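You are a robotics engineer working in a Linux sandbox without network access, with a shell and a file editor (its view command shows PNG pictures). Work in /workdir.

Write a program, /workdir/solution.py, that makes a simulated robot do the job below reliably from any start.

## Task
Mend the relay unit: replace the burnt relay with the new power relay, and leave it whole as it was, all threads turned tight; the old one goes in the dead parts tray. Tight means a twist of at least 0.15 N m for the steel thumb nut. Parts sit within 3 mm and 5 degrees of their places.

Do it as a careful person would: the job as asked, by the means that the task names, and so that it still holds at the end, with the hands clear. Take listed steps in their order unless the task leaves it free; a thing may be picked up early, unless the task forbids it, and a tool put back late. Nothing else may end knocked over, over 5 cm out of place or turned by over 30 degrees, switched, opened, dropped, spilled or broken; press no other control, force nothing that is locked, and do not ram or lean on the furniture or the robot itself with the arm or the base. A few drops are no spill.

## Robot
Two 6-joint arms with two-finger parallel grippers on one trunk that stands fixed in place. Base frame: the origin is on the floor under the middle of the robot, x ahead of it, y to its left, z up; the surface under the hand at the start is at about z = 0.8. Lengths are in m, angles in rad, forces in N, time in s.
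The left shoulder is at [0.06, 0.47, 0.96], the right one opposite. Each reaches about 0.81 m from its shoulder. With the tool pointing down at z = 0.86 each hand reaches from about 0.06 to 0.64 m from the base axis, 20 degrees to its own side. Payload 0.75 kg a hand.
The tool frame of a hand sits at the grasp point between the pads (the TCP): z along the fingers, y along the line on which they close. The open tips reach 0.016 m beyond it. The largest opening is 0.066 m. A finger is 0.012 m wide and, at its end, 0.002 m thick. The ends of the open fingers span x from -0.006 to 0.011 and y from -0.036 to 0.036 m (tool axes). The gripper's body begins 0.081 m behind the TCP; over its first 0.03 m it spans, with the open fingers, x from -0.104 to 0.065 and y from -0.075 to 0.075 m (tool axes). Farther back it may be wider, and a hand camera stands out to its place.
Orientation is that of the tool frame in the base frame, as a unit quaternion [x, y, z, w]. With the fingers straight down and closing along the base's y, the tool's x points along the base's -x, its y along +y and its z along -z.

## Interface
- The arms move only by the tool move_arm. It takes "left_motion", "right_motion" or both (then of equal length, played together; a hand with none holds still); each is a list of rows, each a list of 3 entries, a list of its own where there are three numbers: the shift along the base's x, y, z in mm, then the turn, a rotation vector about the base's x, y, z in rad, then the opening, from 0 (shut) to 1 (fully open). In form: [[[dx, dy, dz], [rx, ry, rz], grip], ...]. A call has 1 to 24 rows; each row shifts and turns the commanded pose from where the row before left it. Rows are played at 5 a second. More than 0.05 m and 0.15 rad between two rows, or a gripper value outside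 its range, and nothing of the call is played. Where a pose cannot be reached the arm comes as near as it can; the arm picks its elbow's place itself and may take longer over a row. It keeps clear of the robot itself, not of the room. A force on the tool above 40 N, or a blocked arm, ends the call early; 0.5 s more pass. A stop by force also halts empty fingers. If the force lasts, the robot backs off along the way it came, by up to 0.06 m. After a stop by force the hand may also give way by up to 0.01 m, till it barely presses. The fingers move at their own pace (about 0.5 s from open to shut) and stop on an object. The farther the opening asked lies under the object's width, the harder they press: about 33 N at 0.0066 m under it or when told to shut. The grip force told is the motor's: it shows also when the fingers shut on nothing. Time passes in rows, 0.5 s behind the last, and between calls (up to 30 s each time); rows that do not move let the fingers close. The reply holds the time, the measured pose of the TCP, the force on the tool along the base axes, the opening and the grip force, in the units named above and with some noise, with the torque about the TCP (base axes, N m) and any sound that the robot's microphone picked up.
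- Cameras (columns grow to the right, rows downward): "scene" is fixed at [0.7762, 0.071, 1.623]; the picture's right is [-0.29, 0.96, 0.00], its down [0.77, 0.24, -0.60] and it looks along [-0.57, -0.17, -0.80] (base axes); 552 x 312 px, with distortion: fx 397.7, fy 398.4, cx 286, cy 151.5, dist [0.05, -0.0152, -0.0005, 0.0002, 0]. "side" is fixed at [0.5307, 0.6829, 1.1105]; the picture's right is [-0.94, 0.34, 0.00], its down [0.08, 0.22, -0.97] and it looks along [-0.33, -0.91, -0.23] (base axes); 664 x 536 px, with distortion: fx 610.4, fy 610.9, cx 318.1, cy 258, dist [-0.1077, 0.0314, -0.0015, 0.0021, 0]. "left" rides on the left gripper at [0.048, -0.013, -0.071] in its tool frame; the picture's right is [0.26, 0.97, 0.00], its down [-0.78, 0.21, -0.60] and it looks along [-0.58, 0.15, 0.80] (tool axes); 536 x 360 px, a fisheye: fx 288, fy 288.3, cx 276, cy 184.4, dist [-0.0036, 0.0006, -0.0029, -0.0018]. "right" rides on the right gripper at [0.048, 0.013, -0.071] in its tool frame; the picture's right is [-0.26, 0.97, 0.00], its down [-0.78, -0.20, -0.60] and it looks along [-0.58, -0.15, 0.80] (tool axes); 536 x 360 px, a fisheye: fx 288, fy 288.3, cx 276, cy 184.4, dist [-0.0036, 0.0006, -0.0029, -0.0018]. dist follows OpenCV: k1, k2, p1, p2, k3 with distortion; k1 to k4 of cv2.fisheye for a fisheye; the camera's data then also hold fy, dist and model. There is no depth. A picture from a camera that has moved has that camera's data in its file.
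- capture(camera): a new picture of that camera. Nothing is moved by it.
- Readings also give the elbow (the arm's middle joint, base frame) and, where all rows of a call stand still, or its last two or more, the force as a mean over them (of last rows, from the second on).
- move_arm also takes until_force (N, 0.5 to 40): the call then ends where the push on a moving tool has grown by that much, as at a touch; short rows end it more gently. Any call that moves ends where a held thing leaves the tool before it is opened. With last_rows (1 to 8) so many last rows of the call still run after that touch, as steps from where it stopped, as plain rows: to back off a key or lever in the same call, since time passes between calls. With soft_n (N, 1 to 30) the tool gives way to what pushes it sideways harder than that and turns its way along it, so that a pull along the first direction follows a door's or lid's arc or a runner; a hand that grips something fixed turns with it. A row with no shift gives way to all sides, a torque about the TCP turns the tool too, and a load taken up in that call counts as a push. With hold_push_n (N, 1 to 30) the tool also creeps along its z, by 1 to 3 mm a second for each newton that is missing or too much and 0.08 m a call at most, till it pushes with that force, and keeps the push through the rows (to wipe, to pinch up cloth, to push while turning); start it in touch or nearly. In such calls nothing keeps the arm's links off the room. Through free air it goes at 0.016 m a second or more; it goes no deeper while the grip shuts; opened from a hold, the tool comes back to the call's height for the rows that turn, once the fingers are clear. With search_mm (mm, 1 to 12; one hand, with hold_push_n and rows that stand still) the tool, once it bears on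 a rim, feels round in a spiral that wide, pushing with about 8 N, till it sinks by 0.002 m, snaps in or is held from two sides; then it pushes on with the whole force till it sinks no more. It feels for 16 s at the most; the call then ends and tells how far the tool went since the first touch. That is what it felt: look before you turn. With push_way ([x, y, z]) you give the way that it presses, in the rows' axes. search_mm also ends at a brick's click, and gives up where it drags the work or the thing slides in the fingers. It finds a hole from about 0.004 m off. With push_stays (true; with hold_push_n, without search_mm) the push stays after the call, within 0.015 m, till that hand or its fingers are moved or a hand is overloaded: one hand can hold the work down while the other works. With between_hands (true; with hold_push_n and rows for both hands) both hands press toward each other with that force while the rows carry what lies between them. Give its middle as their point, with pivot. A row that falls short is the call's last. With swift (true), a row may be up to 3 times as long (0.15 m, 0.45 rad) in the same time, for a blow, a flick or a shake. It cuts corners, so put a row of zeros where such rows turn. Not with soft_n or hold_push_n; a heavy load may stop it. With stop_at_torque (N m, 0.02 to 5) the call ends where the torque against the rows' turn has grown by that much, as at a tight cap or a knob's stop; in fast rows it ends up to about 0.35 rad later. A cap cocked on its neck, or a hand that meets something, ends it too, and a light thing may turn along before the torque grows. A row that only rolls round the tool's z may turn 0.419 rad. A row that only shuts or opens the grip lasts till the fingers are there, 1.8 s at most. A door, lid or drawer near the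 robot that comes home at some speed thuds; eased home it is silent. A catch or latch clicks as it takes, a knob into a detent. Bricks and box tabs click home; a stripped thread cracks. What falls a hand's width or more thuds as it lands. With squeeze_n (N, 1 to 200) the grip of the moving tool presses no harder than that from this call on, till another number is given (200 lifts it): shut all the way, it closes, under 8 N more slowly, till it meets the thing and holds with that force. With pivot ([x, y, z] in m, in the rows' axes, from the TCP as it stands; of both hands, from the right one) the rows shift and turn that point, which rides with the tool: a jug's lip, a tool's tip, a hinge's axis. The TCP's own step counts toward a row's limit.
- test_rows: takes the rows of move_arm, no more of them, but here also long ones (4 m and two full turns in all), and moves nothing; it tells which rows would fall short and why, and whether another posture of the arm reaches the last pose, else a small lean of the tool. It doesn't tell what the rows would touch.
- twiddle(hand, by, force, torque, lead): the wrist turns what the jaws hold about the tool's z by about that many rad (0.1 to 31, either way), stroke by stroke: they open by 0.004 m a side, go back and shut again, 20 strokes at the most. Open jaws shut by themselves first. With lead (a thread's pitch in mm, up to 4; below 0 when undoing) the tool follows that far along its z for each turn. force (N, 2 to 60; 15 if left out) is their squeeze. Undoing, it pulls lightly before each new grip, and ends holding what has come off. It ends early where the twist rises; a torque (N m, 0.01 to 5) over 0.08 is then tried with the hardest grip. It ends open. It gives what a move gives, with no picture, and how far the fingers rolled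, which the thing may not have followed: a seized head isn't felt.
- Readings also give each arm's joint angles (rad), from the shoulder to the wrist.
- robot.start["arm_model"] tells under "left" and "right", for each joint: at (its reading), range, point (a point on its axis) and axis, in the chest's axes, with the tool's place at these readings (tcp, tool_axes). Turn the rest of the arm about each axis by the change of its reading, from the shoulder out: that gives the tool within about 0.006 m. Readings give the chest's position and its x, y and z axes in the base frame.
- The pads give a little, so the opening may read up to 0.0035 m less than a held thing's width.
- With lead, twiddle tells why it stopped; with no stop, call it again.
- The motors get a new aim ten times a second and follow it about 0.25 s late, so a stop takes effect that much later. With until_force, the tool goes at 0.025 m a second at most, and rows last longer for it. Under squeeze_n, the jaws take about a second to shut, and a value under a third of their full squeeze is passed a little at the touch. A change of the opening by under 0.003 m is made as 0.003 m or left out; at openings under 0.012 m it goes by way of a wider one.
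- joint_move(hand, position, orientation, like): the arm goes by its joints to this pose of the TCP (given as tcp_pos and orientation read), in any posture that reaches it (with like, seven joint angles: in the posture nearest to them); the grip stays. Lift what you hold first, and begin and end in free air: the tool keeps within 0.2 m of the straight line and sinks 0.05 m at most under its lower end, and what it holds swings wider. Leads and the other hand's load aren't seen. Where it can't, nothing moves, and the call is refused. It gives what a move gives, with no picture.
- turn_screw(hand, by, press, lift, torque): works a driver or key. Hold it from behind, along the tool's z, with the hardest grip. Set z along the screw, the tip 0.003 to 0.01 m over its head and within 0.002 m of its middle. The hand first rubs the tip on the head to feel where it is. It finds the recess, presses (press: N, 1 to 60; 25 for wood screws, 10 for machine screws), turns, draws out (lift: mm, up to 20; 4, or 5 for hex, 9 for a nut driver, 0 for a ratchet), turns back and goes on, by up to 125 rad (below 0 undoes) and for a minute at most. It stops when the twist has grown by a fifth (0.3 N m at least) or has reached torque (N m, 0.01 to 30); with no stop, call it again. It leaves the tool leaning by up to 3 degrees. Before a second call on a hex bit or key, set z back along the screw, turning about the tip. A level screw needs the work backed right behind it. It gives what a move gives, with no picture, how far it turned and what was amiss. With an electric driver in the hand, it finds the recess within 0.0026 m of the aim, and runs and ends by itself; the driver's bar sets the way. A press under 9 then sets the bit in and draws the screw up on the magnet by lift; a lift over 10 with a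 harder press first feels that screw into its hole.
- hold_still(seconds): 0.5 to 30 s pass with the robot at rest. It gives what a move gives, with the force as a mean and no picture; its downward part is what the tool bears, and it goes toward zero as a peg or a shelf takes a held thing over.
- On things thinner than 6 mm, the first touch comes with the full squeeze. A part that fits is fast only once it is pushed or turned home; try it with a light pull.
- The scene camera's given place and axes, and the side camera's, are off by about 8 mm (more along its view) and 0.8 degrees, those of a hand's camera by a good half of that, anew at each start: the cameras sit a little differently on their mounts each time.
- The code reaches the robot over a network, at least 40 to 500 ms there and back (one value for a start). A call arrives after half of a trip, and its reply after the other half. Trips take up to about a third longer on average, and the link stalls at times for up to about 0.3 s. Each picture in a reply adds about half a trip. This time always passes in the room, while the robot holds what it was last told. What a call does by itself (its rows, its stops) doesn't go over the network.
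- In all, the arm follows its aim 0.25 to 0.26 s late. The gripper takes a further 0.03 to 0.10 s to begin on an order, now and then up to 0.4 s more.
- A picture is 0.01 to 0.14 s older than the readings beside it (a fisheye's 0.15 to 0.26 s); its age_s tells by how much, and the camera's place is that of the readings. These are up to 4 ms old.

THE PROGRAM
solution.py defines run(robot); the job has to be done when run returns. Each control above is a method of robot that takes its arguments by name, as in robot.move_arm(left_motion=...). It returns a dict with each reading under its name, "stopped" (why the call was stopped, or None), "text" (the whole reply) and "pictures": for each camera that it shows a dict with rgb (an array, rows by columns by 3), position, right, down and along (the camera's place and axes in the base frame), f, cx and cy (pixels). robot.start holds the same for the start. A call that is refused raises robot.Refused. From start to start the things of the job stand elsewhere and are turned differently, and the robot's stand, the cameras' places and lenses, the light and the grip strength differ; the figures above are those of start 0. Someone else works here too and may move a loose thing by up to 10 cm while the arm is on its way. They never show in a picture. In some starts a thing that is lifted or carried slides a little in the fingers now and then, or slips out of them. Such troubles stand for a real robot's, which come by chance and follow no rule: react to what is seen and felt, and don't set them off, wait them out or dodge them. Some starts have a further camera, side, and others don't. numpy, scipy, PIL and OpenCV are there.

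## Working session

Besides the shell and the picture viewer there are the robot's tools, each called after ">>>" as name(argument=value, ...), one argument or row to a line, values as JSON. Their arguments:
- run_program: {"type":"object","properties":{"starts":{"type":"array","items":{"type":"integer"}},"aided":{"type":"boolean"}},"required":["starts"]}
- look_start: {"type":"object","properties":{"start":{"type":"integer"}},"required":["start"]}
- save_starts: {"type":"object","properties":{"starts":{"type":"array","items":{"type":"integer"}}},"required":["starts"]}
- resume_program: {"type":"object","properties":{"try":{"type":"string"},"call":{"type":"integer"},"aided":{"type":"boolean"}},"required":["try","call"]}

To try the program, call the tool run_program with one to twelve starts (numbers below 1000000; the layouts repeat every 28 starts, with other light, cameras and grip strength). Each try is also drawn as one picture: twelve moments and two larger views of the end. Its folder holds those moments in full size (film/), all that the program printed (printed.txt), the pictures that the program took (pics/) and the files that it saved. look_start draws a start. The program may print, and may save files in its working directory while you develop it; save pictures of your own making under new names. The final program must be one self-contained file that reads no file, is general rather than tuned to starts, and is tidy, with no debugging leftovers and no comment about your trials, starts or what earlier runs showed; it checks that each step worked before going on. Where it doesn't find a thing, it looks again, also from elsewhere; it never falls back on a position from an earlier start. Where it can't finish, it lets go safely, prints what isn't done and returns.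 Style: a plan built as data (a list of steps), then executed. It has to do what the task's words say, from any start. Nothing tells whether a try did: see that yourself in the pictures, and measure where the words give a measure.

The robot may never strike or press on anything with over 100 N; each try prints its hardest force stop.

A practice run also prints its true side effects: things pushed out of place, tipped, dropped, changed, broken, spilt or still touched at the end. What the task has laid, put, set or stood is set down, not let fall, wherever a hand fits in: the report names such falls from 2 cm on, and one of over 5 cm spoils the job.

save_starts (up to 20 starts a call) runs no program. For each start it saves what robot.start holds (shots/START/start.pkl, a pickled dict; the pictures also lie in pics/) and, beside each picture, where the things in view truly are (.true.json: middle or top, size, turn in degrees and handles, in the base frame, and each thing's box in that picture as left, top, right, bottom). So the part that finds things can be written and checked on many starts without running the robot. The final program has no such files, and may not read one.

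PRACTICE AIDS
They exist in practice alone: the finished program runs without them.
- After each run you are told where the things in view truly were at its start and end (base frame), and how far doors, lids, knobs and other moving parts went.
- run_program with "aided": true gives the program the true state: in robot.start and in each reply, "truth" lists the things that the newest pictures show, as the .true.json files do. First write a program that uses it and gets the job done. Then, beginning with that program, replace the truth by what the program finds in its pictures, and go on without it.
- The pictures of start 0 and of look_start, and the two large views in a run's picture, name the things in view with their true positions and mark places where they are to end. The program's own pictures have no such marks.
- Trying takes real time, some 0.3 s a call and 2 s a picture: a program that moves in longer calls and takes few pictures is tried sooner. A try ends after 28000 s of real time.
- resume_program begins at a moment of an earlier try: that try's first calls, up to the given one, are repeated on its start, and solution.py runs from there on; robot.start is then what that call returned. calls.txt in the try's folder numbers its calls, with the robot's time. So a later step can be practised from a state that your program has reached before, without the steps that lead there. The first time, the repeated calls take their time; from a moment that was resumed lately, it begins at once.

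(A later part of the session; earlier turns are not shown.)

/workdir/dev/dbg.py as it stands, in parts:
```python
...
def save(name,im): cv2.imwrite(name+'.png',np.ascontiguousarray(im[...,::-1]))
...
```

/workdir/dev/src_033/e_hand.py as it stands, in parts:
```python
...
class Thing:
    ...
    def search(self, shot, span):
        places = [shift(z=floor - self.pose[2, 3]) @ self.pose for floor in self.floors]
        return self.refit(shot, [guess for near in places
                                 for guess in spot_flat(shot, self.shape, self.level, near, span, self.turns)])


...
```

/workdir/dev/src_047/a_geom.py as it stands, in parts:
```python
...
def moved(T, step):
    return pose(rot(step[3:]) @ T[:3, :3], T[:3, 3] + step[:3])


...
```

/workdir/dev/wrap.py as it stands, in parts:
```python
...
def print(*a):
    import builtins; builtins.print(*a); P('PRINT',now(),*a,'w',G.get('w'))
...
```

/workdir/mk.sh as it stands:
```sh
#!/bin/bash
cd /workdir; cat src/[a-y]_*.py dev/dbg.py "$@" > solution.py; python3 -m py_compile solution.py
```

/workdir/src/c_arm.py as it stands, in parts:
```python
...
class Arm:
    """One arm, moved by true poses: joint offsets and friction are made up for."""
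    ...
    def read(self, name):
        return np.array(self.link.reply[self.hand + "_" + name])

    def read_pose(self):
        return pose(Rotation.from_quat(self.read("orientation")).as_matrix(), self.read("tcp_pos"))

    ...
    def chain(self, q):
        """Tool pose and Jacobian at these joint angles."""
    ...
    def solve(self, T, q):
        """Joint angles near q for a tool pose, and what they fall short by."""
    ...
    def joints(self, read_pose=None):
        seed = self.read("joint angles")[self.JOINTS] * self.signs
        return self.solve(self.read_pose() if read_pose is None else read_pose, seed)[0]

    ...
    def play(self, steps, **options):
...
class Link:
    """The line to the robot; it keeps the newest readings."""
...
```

>>> run_program(
  starts=[15,4,5,7,24,25,10,17,13,3,9,14],
  aided=true,
)

```text
start 15: the program ran to its end; ended at 1070 s after 791 calls; force stops 0; side effects: none; picture: runs/048_start15/film.png
truly, at the start (base frame, m): relay unit middle [0.322, -0.112, 0.849], turned -100.0 degrees; unit cover middle [0.322, -0.112, 0.864], turned -100.0 degrees; power relay middle [0.36, -0.317, 0.833], turned -83.0 degrees; steel thumb nut middle [0.346, -0.046, 0.892], turned -100.0 degrees; steel thumb nut middle [0.321, -0.183, 0.892], turned -100.0 degrees; dead parts tray top [0.37, 0.101, 0.804], turned -103.0 degrees; dead parts tray middle [0.37, 0.101, 0.812], turned -103.0 degrees; relay holder middle [0.358, -0.318, 0.814], turned -83.0 degrees; jumper board middle [0.567, -0.033, 0.811], turned -73.0 degrees; edge connector adapter middle [0.55, -0.099, 0.804], turned -95.0 degrees; chip tester power switch middle [0.567, 0.294, 0.845], slid to 0.0 (shut 0.0, open 0.012); tin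 signal modulator middle [0.578, -0.243, 0.813], turned -98.0 degrees; 20-pin memory chip marked 006 middle [0.554, -0.15, 0.805], turned -102.0 degrees; printer port bracket middle [0.627, -0.022, 0.813], turned -82.0 degrees; clear relay middle [0.598, -0.108, 0.812], turned -83.0 degrees; 20-pin memory chip marked 005 middle [0.564, -0.151, 0.805], turned -112.0 degrees
truly, at the end (base frame, m): relay unit middle [0.307, -0.124, 0.849], turned -93.0 degrees; unit cover middle [0.391, -0.797, 0.84], turned -91.0 degrees; power relay middle [0.281, -0.075, 0.855], turned -93.0 degrees; power relay middle [0.279, -0.123, 0.855], turned -93.0 degrees; power relay middle [0.276, -0.171, 0.855], turned -93.0 degrees; steel thumb nut middle [0.46, -0.266, 0.807], turned -88.0 degrees; steel thumb nut middle [0.45, -0.42, 0.807], turned -98.0 degrees; burnt relay middle [0.365, 0.104, 0.816], turned -140.0 degrees; dead parts tray top [0.37, 0.101, 0.804], turned -103.0 degrees; relay holder middle [0.358, -0.318, 0.814], turned -83.0 degrees; dead parts tray middle [0.37, 0.101, 0.812], turned -103.0 degrees; edge connector adapter middle [0.55, -0.099, 0.804], turned -95.0 degrees; 20-pin memory chip marked 006 middle [0.554, -0.15, 0.805], turned -102.0 degrees; 20-pin memory chip marked 005 middle [0.564, -0.151, 0.805], turned -112.0 degrees; 16-pin memory chip middle [0.578, -0.154, 0.805], turned -98.0 degrees; jumper board middle [0.567, -0.033, 0.811], turned -73.0 degrees
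truly, parts that move: chip tester power switch slides from 0 (shut) to 12 (open) mm: 0 at the start, 0 to 0 on the way, 0 at the end; cell contact slider slides from 0 (shut) to 7 (open) mm: 0 at the start, 0 to 0 on the way, 0 at the end; chip tester test key slides from 0 (shut) to 2 (open) mm: -0 at the start, -0 to -0 on the way, -0 at the end; test socket lid turns from 0 (shut) to 105 (open) degrees: -0 at the start, -0 to -0 on the way, -0 at the end; cell tester load key slides from 0 (shut) to 2 (open) mm: -0 at the start, -0 to -0 on the way, -0 at the end; sprung cell contact slides from 0 (shut) to 4 (open) mm: -0 at the start, -0 to -0 on the way, -0 at the end
Done #791 t1069

start 4: the program ran to its end; ended at 2071 s after 1510 calls; force stops 0; side effects: none; picture: runs/048_start4/film.png
truly, at the start (base frame, m): relay unit middle [0.49, -0.139, 0.849], turned -70.0 degrees; unit cover middle [0.49, -0.139, 0.864], turned -70.0 degrees; power relay middle [0.461, -0.309, 0.822], turned 107.0 degrees; steel thumb nut middle [0.478, -0.069, 0.892], turned -70.0 degrees; steel thumb nut middle [0.525, -0.201, 0.892], turned -70.0 degrees; dead parts tray top [0.524, 0.102, 0.804], turned -115.0 degrees; relay holder middle [0.476, -0.334, 0.814], turned -73.0 degrees; dead parts tray middle [0.524, 0.102, 0.812], turned -115.0 degrees; jumper board middle [0.667, -0.033, 0.811], turned -73.0 degrees; edge connector adapter middle [0.65, -0.099, 0.804], turned -95.0 degrees; 20-pin memory chip marked 006 middle [0.654, -0.15, 0.805], turned -102.0 degrees; tin signal modulator middle [0.678, -0.243, 0.813], turned -98.0 degrees; 20-pin memory chip marked 005 middle [0.664, -0.151, 0.805], turned -112.0 degrees; red wire middle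 [0.681, -0.267, 0.803]; orange wire middle [0.689, -0.266, 0.805]; 16-pin memory chip middle [0.678, -0.154, 0.805], turned -98.0 degrees
truly, at the end (base frame, m): relay unit middle [0.471, -0.149, 0.849], turned -67.0 degrees; unit cover middle [0.422, -0.777, 0.84], turned -89.0 degrees; power relay middle [0.426, -0.116, 0.855], turned -67.0 degrees; power relay middle [0.444, -0.16, 0.855], turned -67.0 degrees; power relay middle [0.464, -0.204, 0.855], turned -67.0 degrees; steel thumb nut middle [0.56, -0.445, 0.807], turned -95.0 degrees; steel thumb nut middle [0.494, -0.559, 0.807], turned -82.0 degrees; burnt relay middle [0.522, 0.104, 0.816], turned -127.0 degrees; dead parts tray top [0.524, 0.102, 0.804], turned -115.0 degrees; relay holder middle [0.476, -0.334, 0.814], turned -73.0 degrees; 20-pin memory chip marked 006 middle [0.654, -0.15, 0.805], turned -102.0 degrees; edge connector adapter middle [0.65, -0.099, 0.804], turned -95.0 degrees; 20-pin memory chip marked 005 middle [0.664, -0.151, 0.805], turned -112.0 degrees; 16-pin memory chip middle [0.678, -0.154, 0.805], turned -98.0 degrees; tin signal modulator middle [0.678, -0.243, 0.813], turned -98.0 degrees; clear relay middle [0.698, -0.108, 0.812], turned -83.0 degrees
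truly, parts that move: cell contact slider slides from 0 (shut) to 7 (open) mm: 0 at the start, 0 to 0 on the way, 0 at the end; cell tester load key slides from 0 (shut) to 2 (open) mm: -0 at the start, -0 to -0 on the way, -0 at the end; chip tester power switch slides from 0 (shut) to 12 (open) mm: 0 at the start, 0 to 0 on the way, 0 at the end; chip tester test key slides from 0 (shut) to 2 (open) mm: -0 at the start, -0 to -0 on the way, -0 at the end; test socket lid turns from 0 (shut) to 105 (open) degrees: -0 at the start, -0 to -0 on the way, -0 at the end; board preheater power switch slides from 0 (shut) to 12 (open) mm: 0 at the start, 0 to 0 on the way, 0 at the end; sprung cell contact slides from 0 (shut) to 4 (open) mm: -0 at the start, -0 to -0 on the way, -0 at the end
Could not take off the left nut: the thumb nut slipped out of the right hand.
Could not take off the left nut: the right fingers missed the thumb nut.
Done #1510 t2071

start 5: the program ran to its end; ended at 1230 s after 849 calls; force stops 0; side effects: none; picture: runs/048_start5/film.png
truly, at the start (base frame, m): relay unit middle [0.288, -0.027, 0.849], turned -91.0 degrees; unit cover middle [0.288, -0.027, 0.864], turned -91.0 degrees; power relay middle [0.415, -0.142, 0.818], turned 48.0 degrees; steel thumb nut middle [0.301, 0.043, 0.892], turned -91.0 degrees; steel thumb nut middle [0.299, -0.097, 0.892], turned -91.0 degrees; dead parts tray top [0.375, 0.235, 0.804], turned -46.0 degrees; dead parts tray middle [0.375, 0.235, 0.812], turned -46.0 degrees; relay holder middle [0.4, -0.194, 0.814], turned -96.0 degrees; edge connector adapter middle [0.55, 0.102, 0.804], turned -95.0 degrees; jumper board middle [0.567, 0.167, 0.811], turned -73.0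 degrees; 20-pin memory chip marked 006 middle [0.554, 0.051, 0.805], turned -102.0 degrees; 20-pin memory chip marked 005 middle [0.564, 0.05, 0.805], turned -112.0 degrees; clear relay middle [0.598, 0.092, 0.812], turned -83.0 degrees; 16-pin memory chip middle [0.578, 0.046, 0.805], turned -98.0 degrees; printer port bracket middle [0.627, 0.178, 0.813], turned -82.0 degrees; slot cover middle [0.597, 0.022, 0.805], turned -59.0 degrees
truly, at the end (base frame, m): relay unit middle [0.279, -0.036, 0.849], turned -85.0 degrees; unit cover middle [0.402, -0.738, 0.84], turned -91.0 degrees; power relay middle [0.246, 0.009, 0.855], turned -85.0 degrees; power relay middle [0.251, -0.039, 0.855], turned -85.0 degrees; power relay middle [0.255, -0.087, 0.855], turned -85.0 degrees; steel thumb nut middle [0.432, 0.408, 0.807], turned -1.0 degrees; steel thumb nut middle [0.514, -0.238, 0.807], turned -82.0 degrees; burnt relay middle [0.371, 0.241, 0.816], turned -128.0 degrees; dead parts tray top [0.375, 0.235, 0.804], turned -46.0 degrees; relay holder middle [0.4, -0.194, 0.814], turned -96.0 degrees; chip tester power switch middle [0.567, 0.494, 0.845], slid to 0.0 (shut 0.0, open 0.012); chip tester test key middle [0.568, 0.562, 0.84], slid to -0.0 (shut 0.0, open 0.002); dead parts tray middle [0.375, 0.235, 0.812], turned -46.0 degrees; 20-pin memory chip marked 006 middle [0.554, 0.051, 0.805], turned -102.0 degrees; spare memory chip middle [0.524, 0.682, 0.806], turned -90.0 degrees; test socket lid middle [0.613, 0.556, 0.853], turned to -0.0 degrees (shut 0.0, open 105.0)
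truly, parts that move: chip tester test key slides from 0 (shut) to 2 (open) mm: -0 at the start, -0 to -0 on the way, -0 at the end; chip tester power switch slides from 0 (shut) to 12 (open) mm: 0 at the start, 0 to 0 on the way, 0 at the end; test socket lid turns from 0 (shut) to 105 (open) degrees: -0 at the start, -0 to -0 on the way, -0 at the end; cell contact slider slides from 0 (shut) to 7 (open) mm: 0 at the start, 0 to 0 on the way, 0 at the end; cell tester load key slides from 0 (shut) to 2 (open) mm: -0 at the start, -0 to -0 on the way, -0 at the end; sprung cell contact slides from 0 (shut) to 4 (open) mm: -0 at the start, -0 to -0 on the way, -0 at the end
Done #849 t1229

start 7: the program ran to its end; ended at 1588 s after 1024 calls; force stops 0; side effects: none; picture: runs/048_start7/film.png
truly, at the start (base frame, m): relay unit middle [0.349, -0.061, 0.849], turned -48.0 degrees; unit cover middle [0.349, -0.061, 0.864], turned -48.0 degrees; power relay middle [0.38, -0.2, 0.822], turned -100.0 degrees; steel thumb nut middle [0.311, -0.001, 0.892], turned -48.0 degrees; steel thumb nut middle [0.405, -0.106, 0.892], turned -48.0 degrees; dead parts tray top [0.414, 0.18, 0.804], turned -94.0 degrees; dead parts tray middle [0.414, 0.18, 0.812], turned -94.0 degrees; relay holder middle [0.411, -0.247, 0.814], turned -108.0 degrees; cell contact slider middle [0.55, -0.409, 0.839], slid to 0.0 (shut 0.0, open 0.007); jumper board middle [0.567, 0.067, 0.811], turned -73.0 degrees; edge connector adapter middle [0.55, 0.002, 0.804], turned -95.0 degrees; tin signal modulator middle [0.578, -0.143, 0.813], turned -98.0 degrees; red wire middle [0.581, -0.167, 0.803]; blue wire middle [0.59, -0.181, 0.804]; orange wire middle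 [0.589, -0.166, 0.805]; black wire middle [0.602, -0.184, 0.808]
truly, at the end (base frame, m): relay unit middle [0.337, -0.075, 0.849], turned -47.0 degrees; unit cover middle [0.398, -0.793, 0.84], turned -90.0 degrees; power relay middle [0.283, -0.059, 0.855], turned -47.0 degrees; power relay middle [0.316, -0.095, 0.855], turned -48.0 degrees; power relay middle [0.348, -0.13, 0.855], turned -47.0 degrees; steel thumb nut middle [0.494, -0.343, 0.807], turned -62.0 degrees; steel thumb nut middle [0.453, -0.474, 0.807], turned -51.0 degrees; burnt relay middle [0.41, 0.184, 0.816], turned -129.0 degrees; dead parts tray top [0.414, 0.18, 0.804], turned -94.0 degrees; relay holder middle [0.411, -0.247, 0.814], turned -108.0 degrees; 20-pin memory chip marked 006 middle [0.554, -0.049, 0.805], turned -102.0 degrees; 20-pin memory chip marked 005 middle [0.564, -0.05, 0.805], turned -112.0 degrees; edge connector adapter middle [0.55, 0.002, 0.804], turned -95.0 degrees; tin signal modulator middle [0.578, -0.143, 0.813], turned -98.0 degrees; 16-pin memory chip middle [0.578, -0.054, 0.805], turned -98.0 degrees; red wire middle [0.581, -0.167, 0.803]
truly, parts that move: cell contact slider slides from 0 (shut) to 7 (open) mm: 0 at the start, 0 to 0 on the way, 0 at the end; chip tester test key slides from 0 (shut) to 2 (open) mm: -0 at the start, -0 to -0 on the way, -0 at the end; chip tester power switch slides from 0 (shut) to 12 (open) mm: 0 at the start, 0 to 0 on the way, 0 at the end; test socket lid turns from 0 (shut) to 105 (open) degrees: -0 at the start, -0 to -0 on the way, -0 at the end; cell tester load key slides from 0 (shut) to 2 (open) mm: -0 at the start, -0 to -0 on the way, -0 at the end
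Done #1024 t1587

start 24: the program ran to its end; ended at 1218 s after 889 calls; force stops 0; side effects: none; picture: runs/048_start24/film.png
truly, at the start (base frame, m): relay unit middle [0.344, -0.065, 0.849], turned -116.0 degrees; unit cover middle [0.344, -0.065, 0.864], turned -116.0 degrees; power relay middle [0.425, -0.235, 0.822], turned 101.0 degrees; steel thumb nut middle [0.385, -0.007, 0.892], turned -116.0 degrees; steel thumb nut middle [0.325, -0.133, 0.892], turned -116.0 degrees; dead parts tray top [0.364, 0.13, 0.804], turned -10.0 degrees; dead parts tray middle [0.364, 0.13, 0.812], turned -10.0 degrees; relay holder middle [0.437, -0.273, 0.814], turned -82.0 degrees; jumper board middle [0.567, 0.067, 0.811], turned -73.0 degrees; 20-pin memory chip marked 006 middle [0.554, -0.05, 0.805], turned -102.0 degrees; tin signal modulator middle [0.578, -0.143, 0.813], turned -98.0 degrees; edge connector adapter middle [0.55, 0.001, 0.804], turned -95.0 degrees; 20-pin memory chip marked 005 middle [0.564, -0.051, 0.805], turned -112.0 degrees; red wire middle [0.581, -0.167, 0.803]; orange wire middle [0.589, -0.166, 0.805]; 16-pin memory chip middle [0.578, -0.054, 0.805], turned -98.0 degrees
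truly, at the end (base frame, m): relay unit middle [0.331, -0.072, 0.849], turned -110.0 degrees; unit cover middle [0.397, -0.793, 0.84], turned -89.0 degrees; power relay middle [0.321, -0.018, 0.855], turned -110.0 degrees; power relay middle [0.305, -0.063, 0.855], turned -109.0 degrees; power relay middle [0.289, -0.108, 0.855], turned -110.0 degrees; steel thumb nut middle [0.453, -0.413, 0.807], turned -124.0 degrees; steel thumb nut middle [0.318, -0.277, 0.807], turned -95.0 degrees; burnt relay middle [0.361, 0.13, 0.816], turned -138.0 degrees; dead parts tray top [0.364, 0.129, 0.804], turned -10.0 degrees; dead parts tray middle [0.364, 0.129, 0.812], turned -10.0 degrees; relay holder middle [0.437, -0.273, 0.814], turned -82.0 degrees; 20-pin memory chip marked 006 middle [0.554, -0.05, 0.805], turned -102.0 degrees; edge connector adapter middle [0.55, 0.001, 0.804], turned -95.0 degrees; 20-pin memory chip marked 005 middle [0.564, -0.051, 0.805], turned -112.0 degrees; 16-pin memory chip middle [0.578, -0.054, 0.805], turned -98.0 degrees; tin signal modulator middle [0.578, -0.143, 0.813], turned -98.0 degrees
truly, parts that move: cell contact slider slides from 0 (shut) to 7 (open) mm: 0 at the start, 0 to 0 on the way, 0 at the end; cell tester load key slides from 0 (shut) to 2 (open) mm: -0 at the start, -0 to -0 on the way, -0 at the end; sprung cell contact slides from 0 (shut) to 4 (open) mm: -0 at the start, -0 to -0 on the way, -0 at the end; chip tester power switch slides from 0 (shut) to 12 (open) mm: 0 at the start, 0 to 0 on the way, 0 at the end; test socket lid turns from 0 (shut) to 105 (open) degrees: -0 at the start, -0 to -0 on the way, -0 at the end; chip tester test key slides from 0 (shut) to 2 (open) mm: -0 at the start, -0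 to -0 on the way, -0 at the end
Done #889 t1218

start 25: the program ran to its end; ended at 1319 s after 1034 calls; force stops 0; side effects: none; picture: runs/048_start25/film.png
truly, at the start (base frame, m): relay unit middle [0.463, -0.056, 0.849], turned -61.0 degrees; unit cover middle [0.463, -0.056, 0.864], turned -61.0 degrees; power relay middle [0.526, -0.293, 0.822], turned 52.0 degrees; steel thumb nut middle [0.439, 0.011, 0.892], turned -61.0 degrees; steel thumb nut middle [0.507, -0.112, 0.892], turned -61.0 degrees; dead parts tray top [0.54, 0.215, 0.804], turned -97.0 degrees; dead parts tray middle [0.54, 0.215, 0.812], turned -97.0 degrees; relay holder middle [0.538, -0.253, 0.814], turned -63.0 degrees; jumper board middle [0.667, 0.067, 0.811], turned -73.0 degrees; edge connector adapter middle [0.65, 0.001, 0.804], turned -95.0 degrees; 20-pin memory chip marked 006 middle [0.654, -0.05, 0.805], turned -102.0 degrees; 20-pin memory chip marked 005 middle [0.664, -0.051, 0.805], turned -112.0 degrees
truly, at the end (base frame, m): relay unit middle [0.441, -0.079, 0.849], turned -66.0 degrees; unit cover middle [0.429, -0.773, 0.84], turned -92.0 degrees; power relay middle [0.396, -0.046, 0.855], turned -66.0 degrees; power relay middle [0.415, -0.09, 0.855], turned -66.0 degrees; power relay middle [0.435, -0.134, 0.855], turned -66.0 degrees; steel thumb nut middle [0.379, 0.151, 0.807], turned 26.0 degrees; steel thumb nut middle [0.556, -0.399, 0.807], turned -39.0 degrees; burnt relay middle [0.537, 0.217, 0.816], turned -119.0 degrees; dead parts tray top [0.541, 0.215, 0.804], turned -97.0 degrees; relay holder middle [0.538, -0.253, 0.814], turned -63.0 degrees; 20-pin memory chip marked 006 middle [0.654, -0.05, 0.805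], turned -102.0 degrees; 20-pin memory chip marked 005 middle [0.664, -0.051, 0.805], turned -112.0 degrees; edge connector adapter middle [0.65, 0.001, 0.804], turned -95.0 degrees; 16-pin memory chip middle [0.678, -0.054, 0.805], turned -98.0 degrees; tin signal modulator middle [0.678, -0.143, 0.813], turned -98.0 degrees; red wire middle [0.681, -0.167, 0.803]
truly, parts that move: cell contact slider slides from 0 (shut) to 7 (open) mm: 0 at the start, 0 to 0 on the way, 0 at the end; cell tester load key slides from 0 (shut) to 2 (open) mm: -0 at the start, -0 to -0 on the way, -0 at the end; chip tester test key slides from 0 (shut) to 2 (open) mm: -0 at the start, -0 to -0 on the way, -0 at the end; chip tester power switch slides from 0 (shut) to 12 (open) mm: 0 at the start, 0 to 0 on the way, 0 at the end; test socket lid turns from 0 (shut) to 105 (open) degrees: -0 at the start, -0 to -0 on the way, -0 at the end; sprung cell contact slides from 0 (shut) to 4 (open) mm: -0 at the start, -0 to -0 on the way, -0 at the end
Done #1034 t1319

start 10: the program ran to its end; ended at 1475 s after 993 calls; force stops 0; side effects: none; picture: runs/048_start10/film.png
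truly, at the start (base frame, m): relay unit middle [0.435, -0.028, 0.849], turned -70.0 degrees; unit cover middle [0.435, -0.028, 0.864], turned -70.0 degrees; power relay middle [0.396, -0.226, 0.814], turned 178.0 degrees; steel thumb nut middle [0.422, 0.042, 0.892], turned -70.0 degrees; steel thumb nut middle [0.471, -0.09, 0.892], turned -70.0 degrees; dead parts tray top [0.416, 0.193, 0.804], turned -94.0 degrees; dead parts tray middle [0.416, 0.193, 0.812], turned -94.0 degrees; relay holder middle [0.468, -0.243, 0.814], turned -76.0 degrees; jumper board middle [0.617, 0.067, 0.811], turned -73.0 degrees; edge connector adapter middle [0.6, 0.001, 0.804], turned -95.0 degrees; 20-pin memory chip marked 006 middle [0.604, -0.05, 0.805], turned -102.0 degrees; 20-pin memory chip marked 005 middle [0.614, -0.051, 0.805], turned -112.0 degrees; tin signal modulator middle [0.628, -0.143, 0.813], turned -98.0 degrees; 16-pin memory chip middle [0.628, -0.054, 0.805], turned -98.0 degrees; red wire middle [0.631, -0.167, 0.803]; orange wire middle [0.639, -0.166, 0.805]
truly, at the end (base frame, m): relay unit middle [0.424, -0.038, 0.849], turned -67.0 degrees; unit cover middle [0.392, -0.789, 0.84], turned -91.0 degrees; power relay middle [0.38, -0.005, 0.855], turned -67.0 degrees; power relay middle [0.398, -0.049, 0.855], turned -67.0 degrees; power relay middle [0.417, -0.093, 0.855], turned -67.0 degrees; steel thumb nut middle [0.505, 0.353, 0.807], turned 6.0 degrees; steel thumb nut middle [0.506, -0.378, 0.807], turned -68.0 degrees; burnt relay middle [0.415, 0.195, 0.816], turned -126.0 degrees; dead parts tray top [0.416, 0.193, 0.804], turned -94.0 degrees; relay holder middle [0.468, -0.243, 0.814], turned -76.0 degrees; 20-pin memory chip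 marked 006 middle [0.604, -0.05, 0.805], turned -102.0 degrees; edge connector adapter middle [0.6, 0.001, 0.804], turned -95.0 degrees; 20-pin memory chip marked 005 middle [0.614, -0.051, 0.805], turned -112.0 degrees; 16-pin memory chip middle [0.628, -0.054, 0.805], turned -98.0 degrees; tin signal modulator middle [0.628, -0.143, 0.813], turned -98.0 degrees; dead parts tray middle [0.416, 0.193, 0.812], turned -94.0 degrees
truly, parts that move: cell contact slider slides from 0 (shut) to 7 (open) mm: 0 at the start, 0 to 0 on the way, 0 at the end; chip tester test key slides from 0 (shut) to 2 (open) mm: -0 at the start, -0 to -0 on the way, -0 at the end; chip tester power switch slides from 0 (shut) to 12 (open) mm: 0 at the start, 0 to 0 on the way, 0 at the end; test socket lid turns from 0 (shut) to 105 (open) degrees: -0 at the start, -0 to -0 on the way, -0 at the end; cell tester load key slides from 0 (shut) to 2 (open) mm: -0 at the start, -0 to -0 on the way, -0 at the end
Done #993 t1474

start 17: the program ran to its end; ended at 1397 s after 1032 calls; force stops 0; side effects: none; picture: runs/048_start17/film.png
truly, at the start (base frame, m): relay unit middle [0.428, -0.031, 0.849], turned -57.0 degrees; unit cover middle [0.428, -0.031, 0.864], turned -57.0 degrees; power relay middle [0.491, -0.249, 0.82], turned -45.0 degrees; steel thumb nut middle [0.4, 0.034, 0.892], turned -57.0 degrees; steel thumb nut middle [0.476, -0.083, 0.892], turned -57.0 degrees; dead parts tray top [0.411, 0.266, 0.804], turned -79.0 degrees; dead parts tray middle [0.411, 0.266, 0.812], turned -79.0 degrees; relay holder middle [0.496, -0.202, 0.814], turned -87.0 degrees; jumper board middle [0.617, 0.117, 0.811], turned -73.0 degrees; edge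 connector adapter middle [0.6, 0.051, 0.804], turned -95.0 degrees; 20-pin memory chip marked 006 middle [0.604, 0.0, 0.805], turned -102.0 degrees; 20-pin memory chip marked 005 middle [0.614, -0.001, 0.805], turned -112.0 degrees; tin signal modulator middle [0.628, -0.093, 0.813], turned -98.0 degrees; clear relay middle [0.648, 0.042, 0.812], turned -83.0 degrees
truly, at the end (base frame, m): relay unit middle [0.412, -0.048, 0.849], turned -55.0 degrees; unit cover middle [0.392, -0.791, 0.84], turned -90.0 degrees; power relay middle [0.362, -0.024, 0.855], turned -55.0 degrees; power relay middle [0.389, -0.063, 0.855], turned -55.0 degrees; power relay middle [0.417, -0.103, 0.855], turned -55.0 degrees; steel thumb nut middle [0.507, 0.415, 0.807], turned 43.0 degrees; steel thumb nut middle [0.505, -0.356, 0.807], turned -37.0 degrees; burnt relay middle [0.406, 0.268, 0.816], turned -121.0 degrees; dead parts tray top [0.411, 0.266, 0.804], turned -79.0 degrees; relay holder middle [0.496, -0.202, 0.814], turned -87.0 degrees; 20-pin memory chip marked 006 middle [0.604, 0.0, 0.805], turned -102.0 degrees; 20-pin memory chip marked 005 middle [0.614, -0.001, 0.805], turned -112.0 degrees; tin signal modulator middle [0.628, -0.093, 0.813], turned -98.0 degrees; edge connector adapter middle [0.6, 0.051, 0.804], turned -95.0 degrees; 16-pin memory chip middle [0.628, -0.004, 0.805], turned -98.0 degrees; red wire middle [0.631, -0.117, 0.803]
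truly, parts that move: cell tester load key slides from 0 (shut) to 2 (open) mm: -0 at the start, -0 to -0 on the way, -0 at the end; cell contact slider slides from 0 (shut) to 7 (open) mm: 0 at the start, 0 to 0 on the way, 0 at the end; sprung cell contact slides from 0 (shut) to 4 (open) mm: -0 at the start, -0 to -0 on the way, -0 at the end; chip tester power switch slides from 0 (shut) to 12 (open) mm: 0 at the start, 0 to 0 on the way, 0 at the end; test socket lid turns from 0 (shut) to 105 (open) degrees: -0 at the start, -0 to -0 on the way, -0 at the end; chip tester test key slides from 0 (shut) to 2 (open) mm: -0 at the start, -0 to -0 on the way, -0 at the end
Done #1032 t1397

start 13: the program ran to its end; ended at 1704 s after 1086 calls; force stops 0; side effects: none; picture: runs/048_start13/film.png
truly, at the start (base frame, m): relay unit middle [0.368, -0.097, 0.849], turned -79.0 degrees; unit cover middle [0.368, -0.097, 0.864], turned -79.0 degrees; power relay middle [0.423, -0.264, 0.822], turned -18.0 degrees; steel thumb nut middle [0.366, -0.026, 0.892], turned -79.0 degrees; steel thumb nut middle [0.393, -0.163, 0.892], turned -79.0 degrees; dead parts tray top [0.434, 0.14, 0.804], turned -79.0 degrees; dead parts tray middle [0.434, 0.14, 0.812], turned -79.0 degrees; jumper board middle [0.567, 0.017, 0.811], turned -73.0 degrees; edge connector adapter middle [0.55, -0.049, 0.804], turned -95.0 degrees; relay holder middle [0.391, -0.29, 0.814], turned -122.0 degrees; 20-pin memory chip marked 006 middle [0.554, -0.1, 0.805], turned -102.0 degrees; 20-pin memory chip marked 005 middle [0.564, -0.101, 0.805], turned -112.0 degrees; clear relay middle [0.598, -0.058, 0.812], turned -83.0 degrees; 16-pin memory chip middle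 [0.578, -0.104, 0.805], turned -98.0 degrees; printer port bracket middle [0.627, 0.028, 0.813], turned -82.0 degrees; slot cover middle [0.597, -0.128, 0.805], turned -59.0 degrees
truly, at the end (base frame, m): relay unit middle [0.337, -0.116, 0.849], turned -74.0 degrees; unit cover middle [0.368, -0.789, 0.84], turned -89.0 degrees; power relay middle [0.297, -0.077, 0.855], turned -74.0 degrees; power relay middle [0.31, -0.123, 0.855], turned -74.0 degrees; power relay middle [0.323, -0.17, 0.855], turned -74.0 degrees; steel thumb nut middle [0.492, -0.388, 0.807], turned -62.0 degrees; steel thumb nut middle [0.316, -0.391, 0.807], turned -60.0 degrees; burnt relay middle [0.429, 0.143, 0.816], turned -130.0 degrees; dead parts tray top [0.434, 0.139, 0.804], turned -79.0 degrees; relay holder middle [0.39, -0.291, 0.814], turned -122.0 degrees; 20-pin memory chip marked 006 middle [0.554, -0.1, 0.805], turned -102.0 degrees; edge connector adapter middle [0.55, -0.049, 0.804], turned -95.0 degrees; 20-pin memory chip marked 005 middle [0.564, -0.101, 0.805], turned -112.0 degrees; 16-pin memory chip middle [0.578, -0.104, 0.805], turned -98.0 degrees; tin signal modulator middle [0.578, -0.193, 0.813], turned -98.0 degrees; red wire middle [0.581, -0.217, 0.803]
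truly, parts that move: cell contact slider slides from 0 (shut) to 7 (open) mm: 0 at the start, 0 to 0 on the way, 0 at the end; chip tester test key slides from 0 (shut) to 2 (open) mm: -0 at the start, -0 to -0 on the way, -0 at the end; chip tester power switch slides from 0 (shut) to 12 (open) mm: 0 at the start, 0 to 0 on the way, 0 at the end; test socket lid turns from 0 (shut) to 105 (open) degrees: -0 at the start, -0 to -0 on the way, -0 at the end; sprung cell contact slides from 0 (shut) to 4 (open) mm: -0 at the start, -0 to -0 on the way, -0 at the end; cell tester load key slides from 0 (shut) to 2 (open) mm: -0 at the start, -0 to -0 on the way, -0 at the end
Could not take off the left nut: the thumb nut slipped out of the right hand.
Done #1086 t1703

start 3: the program ran to its end; ended at 1046 s after 825 calls; force stops 0; side effects: none; picture: runs/048_start3/film.png
truly, at the start (base frame, m): relay unit middle [0.342, -0.055, 0.849], turned -109.0 degrees; unit cover middle [0.342, -0.055, 0.864], turned -109.0 degrees; power relay middle [0.433, -0.269, 0.833], turned -98.0 degrees; steel thumb nut middle [0.376, 0.007, 0.892], turned -109.0 degrees; steel thumb nut middle [0.33, -0.125, 0.892], turned -109.0 degrees; dead parts tray top [0.408, 0.168, 0.804], turned -118.0 degrees; dead parts tray middle [0.408, 0.168, 0.812], turned -118.0 degrees; relay holder middle [0.431, -0.269, 0.814], turned -98.0 degrees; jumper board middle [0.567, 0.067, 0.811], turned -73.0 degrees; edge connector adapter middle [0.55, 0.002, 0.804], turned -95.0 degrees; tin signal modulator middle [0.578, -0.143, 0.813], turned -98.0 degrees; 20-pin memory chip marked 006 middle [0.554, -0.049, 0.805], turned -102.0 degrees; red wire middle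 [0.581, -0.167, 0.803]; 20-pin memory chip marked 005 middle [0.564, -0.05, 0.805], turned -112.0 degrees; orange wire middle [0.589, -0.166, 0.805]; blue wire middle [0.59, -0.181, 0.804]
truly, at the end (base frame, m): relay unit middle [0.334, -0.06, 0.849], turned -106.0 degrees; unit cover middle [0.403, -0.792, 0.84], turned -89.0 degrees; power relay middle [0.32, -0.006, 0.855], turned -106.0 degrees; power relay middle [0.306, -0.053, 0.855], turned -106.0 degrees; power relay middle [0.294, -0.099, 0.855], turned -106.0 degrees; steel thumb nut middle [0.451, 0.347, 0.807], turned -30.0 degrees; steel thumb nut middle [0.318, -0.356, 0.807], turned -89.0 degrees; burnt relay middle [0.407, 0.169, 0.816], turned -130.0 degrees; dead parts tray top [0.408, 0.168, 0.804], turned -118.0 degrees; dead parts tray middle [0.408, 0.168, 0.812], turned -118.0 degrees; relay holder middle [0.43, -0.269, 0.814], turned -98.0 degrees; 20-pin memory chip marked 006 middle [0.554, -0.049, 0.805], turned -102.0 degrees; edge connector adapter middle [0.55, 0.002, 0.804], turned -95.0 degrees; 20-pin memory chip marked 005 middle [0.564, -0.05, 0.805], turned -112.0 degrees; 16-pin memory chip middle [0.578, -0.054, 0.805], turned -98.0 degrees; tin signal modulator middle [0.578, -0.143, 0.813], turned -98.0 degrees
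truly, parts that move: cell contact slider slides from 0 (shut) to 7 (open) mm: 0 at the start, 0 to 0 on the way, 0 at the end; chip tester test key slides from 0 (shut) to 2 (open) mm: -0 at the start, -0 to -0 on the way, -0 at the end; chip tester power switch slides from 0 (shut) to 12 (open) mm: 0 at the start, 0 to 0 on the way, 0 at the end; test socket lid turns from 0 (shut) to 105 (open) degrees: -0 at the start, -0 to -0 on the way, -0 at the end; cell tester load key slides from 0 (shut) to 2 (open) mm: -0 at the start, -0 to -0 on the way, -0 at the end; sprung cell contact slides from 0 (shut) to 4 (open) mm: -0 at the start, -0 to -0 on the way, -0 at the end
Could not take off the cover: the cover slipped out of the right hand.
Done #825 t1046

start 9: the program ran to its end; ended at 1117 s after 804 calls; force stops 0; side effects: none; picture: runs/048_start9/film.png
truly, at the start (base frame, m): relay unit middle [0.338, -0.196, 0.849], turned -81.0 degrees; unit cover middle [0.338, -0.196, 0.864], turned -81.0 degrees; power relay middle [0.373, -0.364, 0.833], turned -106.0 degrees; steel thumb nut middle [0.339, -0.125, 0.892], turned -81.0 degrees; steel thumb nut middle [0.361, -0.263, 0.892], turned -81.0 degrees; dead parts tray top [0.388, 0.028, 0.804], turned 169.0 degrees; spare memory chip middle [0.524, 0.482, 0.806], turned -90.0 degrees; relay holder middle [0.371, -0.363, 0.814], turned -106.0 degrees; spare memory chip middle [0.55, 0.482, 0.806], turned -98.0 degrees; chip tray middle [0.55, 0.51, 0.805], turned -90.0 degrees; chip tester test key middle [0.568, 0.362, 0.84], slid to -0.0 (shut 0.0, open 0.002); spare memory chip middle [0.576, 0.482, 0.806], turned -82.0 degrees; chip tester power switch middle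 [0.567, 0.294, 0.845], slid to 0.0 (shut 0.0, open 0.012); test socket lid middle [0.613, 0.356, 0.853], turned to -0.0 degrees (shut 0.0, open 105.0); chip tester middle [0.595, 0.32, 0.828], turned -90.0 degrees; tin signal modulator middle [0.578, -0.243, 0.813], turned -98.0 degrees
truly, at the end (base frame, m): relay unit middle [0.324, -0.205, 0.849], turned -79.0 degrees; unit cover middle [0.354, -0.799, 0.84], turned -91.0 degrees; power relay middle [0.288, -0.163, 0.855], turned -79.0 degrees; power relay middle [0.297, -0.21, 0.855], turned -79.0 degrees; power relay middle [0.306, -0.257, 0.855], turned -79.0 degrees; steel thumb nut middle [0.474, -0.447, 0.807], turned -93.0 degrees; steel thumb nut middle [0.342, -0.501, 0.807], turned -78.0 degrees; burnt relay middle [0.385, 0.03, 0.816], turned -145.0 degrees; dead parts tray top [0.388, 0.028, 0.804], turned 169.0 degrees; relay holder middle [0.37, -0.363, 0.814], turned -107.0 degrees; dead parts tray middle [0.388, 0.028, 0.812], turned 169.0 degrees; 20-pin memory chip marked 006 middle [0.554, -0.15, 0.805], turned -102.0 degrees; 20-pin memory chip marked 005 middle [0.564, -0.151, 0.805], turned -112.0 degrees; edge connector adapter middle [0.55, -0.099, 0.804], turned -95.0 degrees; tin signal modulator middle [0.578, -0.243, 0.813], turned -98.0 degrees; 16-pin memory chip middle [0.578, -0.154, 0.805], turned -98.0 degrees
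truly, parts that move: chip tester test key slides from 0 (shut) to 2 (open) mm: -0 at the start, -0 to -0 on the way, -0 at the end; chip tester power switch slides from 0 (shut) to 12 (open) mm: 0 at the start, 0 to 0 on the way, 0 at the end; test socket lid turns from 0 (shut) to 105 (open) degrees: -0 at the start, -0 to -0 on the way, -0 at the end; cell contact slider slides from 0 (shut) to 7 (open) mm: 0 at the start, 0 to 0 on the way, 0 at the end; cell tester load key slides from 0 (shut) to 2 (open) mm: -0 at the start, -0 to -0 on the way, -0 at the end; sprung cell contact slides from 0 (shut) to 4 (open) mm: -0 at the start, -0 to -0 on the way, -0 at the end
Could not take off the cover: the cover slipped out of the right hand.
Done #804 t1116

start 14: the program ran to its end; ended at 1200 s after 927 calls; force stops 0; side effects: none; picture: runs/048_start14/film.png
truly, at the start (base frame, m): relay unit middle [0.394, -0.08, 0.849], turned -69.0 degrees; unit cover middle [0.394, -0.08, 0.864], turned -69.0 degrees; power relay middle [0.371, -0.285, 0.833], turned -95.0 degrees; steel thumb nut middle [0.38, -0.01, 0.892], turned -69.0 degrees; steel thumb nut middle [0.43, -0.141, 0.892], turned -69.0 degrees; dead parts tray top [0.376, 0.145, 0.804], turned -127.0 degrees; relay holder middle [0.369, -0.285, 0.814], turned -95.0 degrees; dead parts tray middle [0.376, 0.145, 0.812], turned -127.0 degrees; jumper board middle [0.567, 0.067, 0.811], turned -73.0 degrees; edge connector adapter middle [0.55, 0.002, 0.804], turned -95.0 degrees; tin signal modulator middle [0.578, -0.143, 0.813], turned -98.0 degrees; 20-pin memory chip marked 006 middle [0.554, -0.049, 0.805], turned -102.0 degrees; red wire middle [0.581, -0.167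, 0.803]; blue wire middle [0.59, -0.181, 0.804]; orange wire middle [0.589, -0.166, 0.805]; 20-pin memory chip marked 005 middle [0.564, -0.05, 0.805], turned -112.0 degrees
truly, at the end (base frame, m): relay unit middle [0.376, -0.097, 0.849], turned -66.0 degrees; unit cover middle [0.4, -0.792, 0.84], turned -90.0 degrees; power relay middle [0.331, -0.064, 0.855], turned -66.0 degrees; power relay middle [0.35, -0.108, 0.855], turned -66.0 degrees; power relay middle [0.37, -0.152, 0.855], turned -66.0 degrees; steel thumb nut middle [0.484, -0.346, 0.807], turned -70.0 degrees; steel thumb nut middle [0.378, -0.428, 0.807], turned -62.0 degrees; burnt relay middle [0.372, 0.147, 0.816], turned -135.0 degrees; dead parts tray top [0.376, 0.145, 0.804], turned -127.0 degrees; relay holder middle [0.365, -0.285, 0.814], turned -95.0 degrees; 20-pin memory chip marked 006 middle [0.554, -0.049, 0.805], turned -102.0 degrees; 20-pin memory chip marked 005 middle [0.564, -0.05, 0.805], turned -112.0 degrees; tin signal modulator middle [0.578, -0.143, 0.813], turned -98.0 degrees; edge connector adapter middle [0.55, 0.002, 0.804], turned -95.0 degrees; 16-pin memory chip middle [0.578, -0.054, 0.805], turned -98.0 degrees; red wire middle [0.581, -0.167, 0.803]
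truly, parts that move: cell contact slider slides from 0 (shut) to 7 (open) mm: 0 at the start, 0 to 0 on the way, 0 at the end; chip tester test key slides from 0 (shut) to 2 (open) mm: -0 at the start, -0 to -0 on the way, -0 at the end; cell tester load key slides from 0 (shut) to 2 (open) mm: -0 at the start, -0 to -0 on the way, -0 at the end; chip tester power switch slides from 0 (shut) to 12 (open) mm: 0 at the start, 0 to 0 on the way, 0 at the end; test socket lid turns from 0 (shut) to 105 (open) degrees: -0 at the start, -0 to -0 on the way, -0 at the end; sprung cell contact slides from 0 (shut) to 4 (open) mm: -0 at the start, -0 to -0 on the way, -0 at the end
Done #927 t1200
```

```bash
cd /workdir; for d in runs/048_start*; do echo -n "$(basename $d): "; grep -E "^RESULT|^RETRY" $d/log.txt | sed -E 's/RESULT (.) \[(.*) (.*) (.*)\] (\S+) T.* t([0-9]+)\]/\1:\5,z\4,t\6/' | tr '\n' ' '; echo; done; echo; sed -n '/STEP 10/,$p' runs/048_start15/log.txt | grep -E "bear|PEEK|opened|RESULT|snap|seated|grasp" | cut -c1-170
```

```text
048_start10: A:0.2,z1.0,t0 D:0.9,z0.1,t2 C:0.1,z0.4,t0 B:0.8,z0.9,t1 
048_start13: A:0.3,z0.1,t0 D:0.3,z-0.5,t0 C:1.8,z0.4,t3 RETRY C:0.1,z-0.0,t0 B:0.4,z-0.4,t0 
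048_start14: A:2.9,z5.1,t4 RETRY A:1.0,z1.7,t2 D:1.5,z1.3,t2 RETRY D:1.2,z1.2,t2 B:0.3,z0.7,t0 C:2.5,z1.5,t3 RETRY C:1.4,z0.9,t2 
048_start15: B:0.7,z0.4,t1 C:0.2,z-0.1,t0 D:0.3,z-0.2,t0 A:0.3,z-0.4,t0 
048_start17: A:0.3,z0.1,t1 D:3.3,z0.4,t5 RETRY D:0.6,z0.0,t1 C:1.3,z0.1,t2 B:0.2,z0.1,t0 
048_start24: D:0.2,z0.3,t0 B:0.0,z0.1,t0 A:0.1,z0.2,t0 C:0.5,z0.4,t1 
048_start25: D:0.8,z0.2,t1 B:0.6,z-0.2,t1 C:3.7,z1.1,t5 RETRY C:0.2,z-0.1,t0 A:0.3,z-0.2,t1 
048_start3: D:0.1,z0.3,t0 B:0.1,z0.2,t0 C:0.2,z0.3,t0 A:1.4,z0.8,t2 
048_start4: C:0.2,z-0.1,t0 B:2.6,z1.1,t4 RETRY B:0.1,z0.1,t0 A:0.8,z0.5,t1 D:2.4,z0.7,t3 RETRY D:2.2,z0.9,t3 
048_start5: C:0.1,z0.3,t0 B:0.1,z-0.1,t0 D:0.0,z0.1,t0 A:0.1,z-0.1,t0 
048_start7: D:2.0,z0.2,t3 RETRY D:1.2,z0.0,t2 C:1.2,z-0.1,t2 B:1.4,z0.2,t2 A:0.4,z-0.2,t1 
048_start9: B:0.2,z0.2,t0 C:0.2,z0.2,t1 D:0.3,z0.4,t0 A:0.3,z0.1,t0 

  grasp right new relay w 0.023 f 33.2 hold [2.7 -1.0 45.0] moved [0.8 0.3 0.3] #430 t631
  seated [1.8 0.6 3.7 9.8 -11.6 -2.9] #469 t687
  PEEK [0.8 -0.8 3.5 -27.1 10.4 8.1]
   !! #473 t691 ['heard: snap']
   bear 30 went [0.3 -0.5 -2.9 13.7 -9.2 -0.8] F [-0.6 -1.1 29.7] T [-0.34  0.13 -0.16] calls 7 #478 t696
  PEEK [1.4 -0.6 0.3 -12.8 4.6 6.0]
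   bear 2 went [-0.6 -0.2 -0.0 -1.4 1.5 1.4] F [0.3 0.8 1.7] T [ 0.49 -0.4   0.  ] calls 5 #485 t703
  PEEK [1.2 -0.6 0.7 -9.2 5.2 4.7]
  opened [-2.8 -4.2 -3.2 -24.9 17.7 3.5]
RESULT B [-0.6 0.4 0.4] 0.7 T[290 -111 855 y-98.0 t1]
  grasp right new relay w 0.023 f 32.7 hold [2.9 0.6 44.9] moved [0.3 -1.0 -0.8] #509 t730
  seated [1.4 0.5 5.0 0.4 -14.8 -3.6] #569 t795
  PEEK [1.0 -0.1 5.2 -22.6 -11.2 -1.1]
   !! #573 t799 ['heard: snap']
   bear 30 went [0.5 -1.4 -4.9 24.9 -20.6 -0.9] F [ 0.3 -1.4 30.9] T [-0.33  0.34 -0.09] calls 8 #579 t805
  PEEK [1.6 -0.4 0.1 0.2 -19.1 -5.5]
   bear 10 went [-0.3 -0.1 -0.0 -2.8 2.9 0.1] F [-0.1 -0.4 10. ] T [ 0.32 -0.19 -0.02] calls 4 #585 t811
  PEEK [1.3 -0.5 0.2 -0.3 -13.3 -3.5]
  opened [-2.9 -3.7 -8.7 -28.0 20.1 4.1]
RESULT C [-0.2 0.1 -0.1] 0.2 T[287 -115 855 y-97.0 t0]
  grasp right new relay w 0.0227 f 33.4 hold [3.3 1.0 46.0] moved [1.2 -0.4 -0.2] #607 t836
  seated [1.7 0.1 4.2 25.1 3.6 3.3] #672 t922
  PEEK [1.4 -0.6 4.2 6.3 0.9 1.7]
   !! #676 t926 ['heard: snap']
   bear 30 went [0.1 -0.1 -4.0 16.8 -11.6 -2.3] F [-1.1 -0.6 28.7] T [-0.42  0.14 -0.01] calls 5 #679 t929
  PEEK [1.6 -0.3 0.0 5.0 -7.6 -2.6]
   bear 20 went [-0.2 -0.1 0.0 1.4 1.4 -0.0] F [-0.2 -0.3 19.2] T [-0.15  0.03 -0.08] calls 3 #684 t934
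   bear 2 went [-0.3 0.0 -0.2 -1.4 1.4 0.0] F [1.2 0.1 2.2] T [ 0.47 -0.39  0.04] calls 3 #688 t941
  PEEK [1.7 -0.6 -0.0 4.9 -9.2 -2.2]
  opened [-1.5 -3.1 -2.8 -15.6 7.2 -1.2]
RESULT D [-0.1 0.2 -0.2] 0.3 T[283 -118 855 y-95.0 t0]
  grasp right new relay w 0.0227 f 32.9 hold [3.9 1.2 45.3] moved [1.9 -0.4 -0.2] #712 t968
  seated [1.3 0.2 4.4 43.6 -17.3 -5.2] #762 t1040
  PEEK [1.5 -0.4 4.2 20.7 -22.8 -7.1]
   !! #766 t1043 ['heard: snap']
   bear 30 went [0.8 0.6 -4.3 5.6 -5.7 -0.4] F [ 0.3 -0.7 30. ] T [-0.35  0.37  0.07] calls 4 #768 t1046
  PEEK [2.0 -0.2 0.2 5.4 -20.2 -9.7]
   bear -9 went [-0.5 0.0 -0.0 -17.0 11.3 0.5] F [ 1.2  1.4 -9. ] T [ 0.5  -0.31  0.13] calls 7 #777 t1054
   bear 2 went [0.1 0.1 0.0 -0.0 2.8 0.0] F [-0.5  0.5  0.4] T [ 0.23 -0.19  0.08] calls 5 #782 t1060
  PEEK [1.7 -0.2 0.2 6.9 -11.6 -5.4]
  opened [-1.0 -1.9 -1.0 -5.7 2.7 -0.0]
RESULT A [-0.1 0.2 -0.4] 0.3 T[279 -123 855 y-93.0 t0]
```

```bash
cd /workdir && python3 - <<'E'
import glob,re
for d in sorted(glob.glob('runs/048_start*')):
    L=open(d+'/log.txt').read(); L=L[L.index('STEP 10'):].split('\n'); buf=[]; t=None
    for l in L:
        m=re.search(r'look p.* t(\d+)\]',l)
        if m: t=m.group(1)
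        if 'PEEK' in l: buf.append(l.strip()+' t'+t)
        elif re.search('bear|opened|snap',l): buf.append(re.sub(r' calls.*','',l.strip()))
        elif l.startswith('RESULT'):
            if int(re.search(r't(\d+)\]',l).group(1))>=4: print(d,*buf,l,sep='\n  ')
            buf=[]
E
```

```text
runs/048_start14
  PEEK [0.9 -1.1 3.8 -64.8 -31.1 -10.4] t4
  bear 30 went [-1.4 -0.5 -0.9 50.0 -29.1 13.8] F [ 1.4 -0.4 29.5] T [-0.5   0.1   0.01]
  PEEK [0.8 -0.8 4.0 -53.3 -63.3 -3.6] t5
  bear -9 went [-0.5 -0.9 0.3 -22.3 24.4 4.7] F [ 0.6  0.  -8.8] T [ 0.59 -0.55 -0.01]
  bear 2 went [0.1 -0.0 -0.0 -0.0 0.0 -0.0] F [ 0.7 -1.   1.5] T [ 0.22 -0.36  0.02]
  PEEK [0.1 -1.1 4.0 -42.7 -59.8 4.0] t4
  opened [-1.5 -1.5 -1.5 -7.1 7.3 -2.9]
  RESULT A [-2.0 -2.0 5.1] 2.9 T[360 -94 859 y-69.0 t4]
runs/048_start17
  PEEK [-1.4 0.6 4.6 14.1 -37.0 -20.5] t3
  !! #700 t999 ['heard: snap']
  bear 30 went [0.4 -0.9 -4.8 45.0 -25.3 17.1] F [-5.6 -7.9 26.1] T [-0.04 -0.11  0.06]
  PEEK [-0.9 0.6 0.7 25.6 -36.4 -6.7] t2
  bear 20 went [0.2 0.3 -0.3 -17.5 18.2 1.6] F [ 5.6  6.7 21. ] T [-0.29  0.18  0.01]
  bear 2 went [0.1 0.4 -0.1 -21.0 15.8 -2.0] F [-1.3 -1.1  1.4] T [ 0.43 -0.45  0.01]
  PEEK [-2.1 -0.9 0.0 -10.8 -1.5 -4.4] t2
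  opened [-4.3 -5.3 -5.6 -23.7 19.3 1.5]
  RESULT D [0.0 -3.3 0.4] 3.3 T[395 -56 855 y-56.0 t5]
runs/048_start25
  PEEK [0.5 -1.1 3.8 12.4 -19.2 -0.9] t1
  !! #824 t1090 ['heard: snap']
  bear 30 went [0.8 -0.3 -4.5 30.5 -26.2 -3.9] F [-3.9 -4.4 28.6] T [0.02 0.41 0.1 ]
  PEEK [1.2 -0.7 -0.3 13.8 -22.3 -8.9] t1
  bear 10 went [-0.1 0.3 -0.2 -12.0 10.8 0.2] F [ 0.2 -1.2 11.2] T [ 0.39 -0.15  0.02]
  PEEK [1.2 -0.7 -0.4 10.1 -18.6 -11.1] t1
  opened [-5.2 -6.1 -15.0 -39.0 31.9 1.5]
  RESULT C [0.1 -3.7 1.1] 3.7 T[418 -87 856 y-67.0 t5]
runs/048_start4
  PEEK [1.9 -0.3 6.1 0.8 -7.3 -5.7] t0
  !! #1162 t1665 ['heard: snap']
  bear 30 went [-0.0 -0.2 -7.6 24.9 -31.1 -0.7] F [ 0.4 -0.3 28.5] T [-0.6   0.37  0.03]
  PEEK [1.9 -0.1 -0.7 5.3 -6.8 -5.5] t0
  bear 2 went [-0.4 -0.3 0.5 -4.3 7.8 -0.5] F [0.1 0.7 3. ] T [ 0.23 -0.4  -0.06]
  PEEK [1.7 -0.2 -0.3 4.1 -4.9 -4.0] t0
  opened [-4.2 -3.8 -4.6 -16.0 18.9 0.1]
  RESULT B [-0.0 -2.6 1.1] 2.6 T[451 -156 855 y-68.0 t4]
```

```bash
cd /workdir && cat > dev/k.py <<'E'
def run(robot):
    L=Link(robot); A=Arm(L,'right'); rng=np.random.default_rng(1)
    cmd=A.read_pose(); rows=[]
    def step(s):
        nonlocal cmd
        A.play([s,np.zeros(6),np.zeros(6)]); cmd=moved(cmd,s)
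        q=A.joints(); qc=A.solve(cmd,q)[0]; J=A.chain(q)[1]; w=np.r_[A.read('force'),A.read('wrist_torque')]
        rows.append(np.r_[qc-q,-J.T@w,q])
    for leg in range(2):
        step(np.r_[0.04,0,-0.03,0,0,0])
        for i in range(45): step(np.r_[rng.normal(0,0.004,3),rng.normal(0,0.012,3)])
    R=np.array(rows); np.save('k.npy',R)
    for j in range(6):
        k,b=np.polyfit(R[:,j],R[:,6+j],1); print(j,'K %.1f'%k,'b %.2f'%b,'res %.3f'%np.std(R[:,6+j]-k*R[:,j]-b),'lag sd %.1f'%(1000*R[:,j].std()),'range %.1f %.1f'%(1000*R[:,j].min(),1000*R[:,j].max()),'tau %.2f %.2f'%(R[:,6+j].min(),R[:,6+j].max()))
E
./mk.sh dev/k.py
```

```text
(no output)
```

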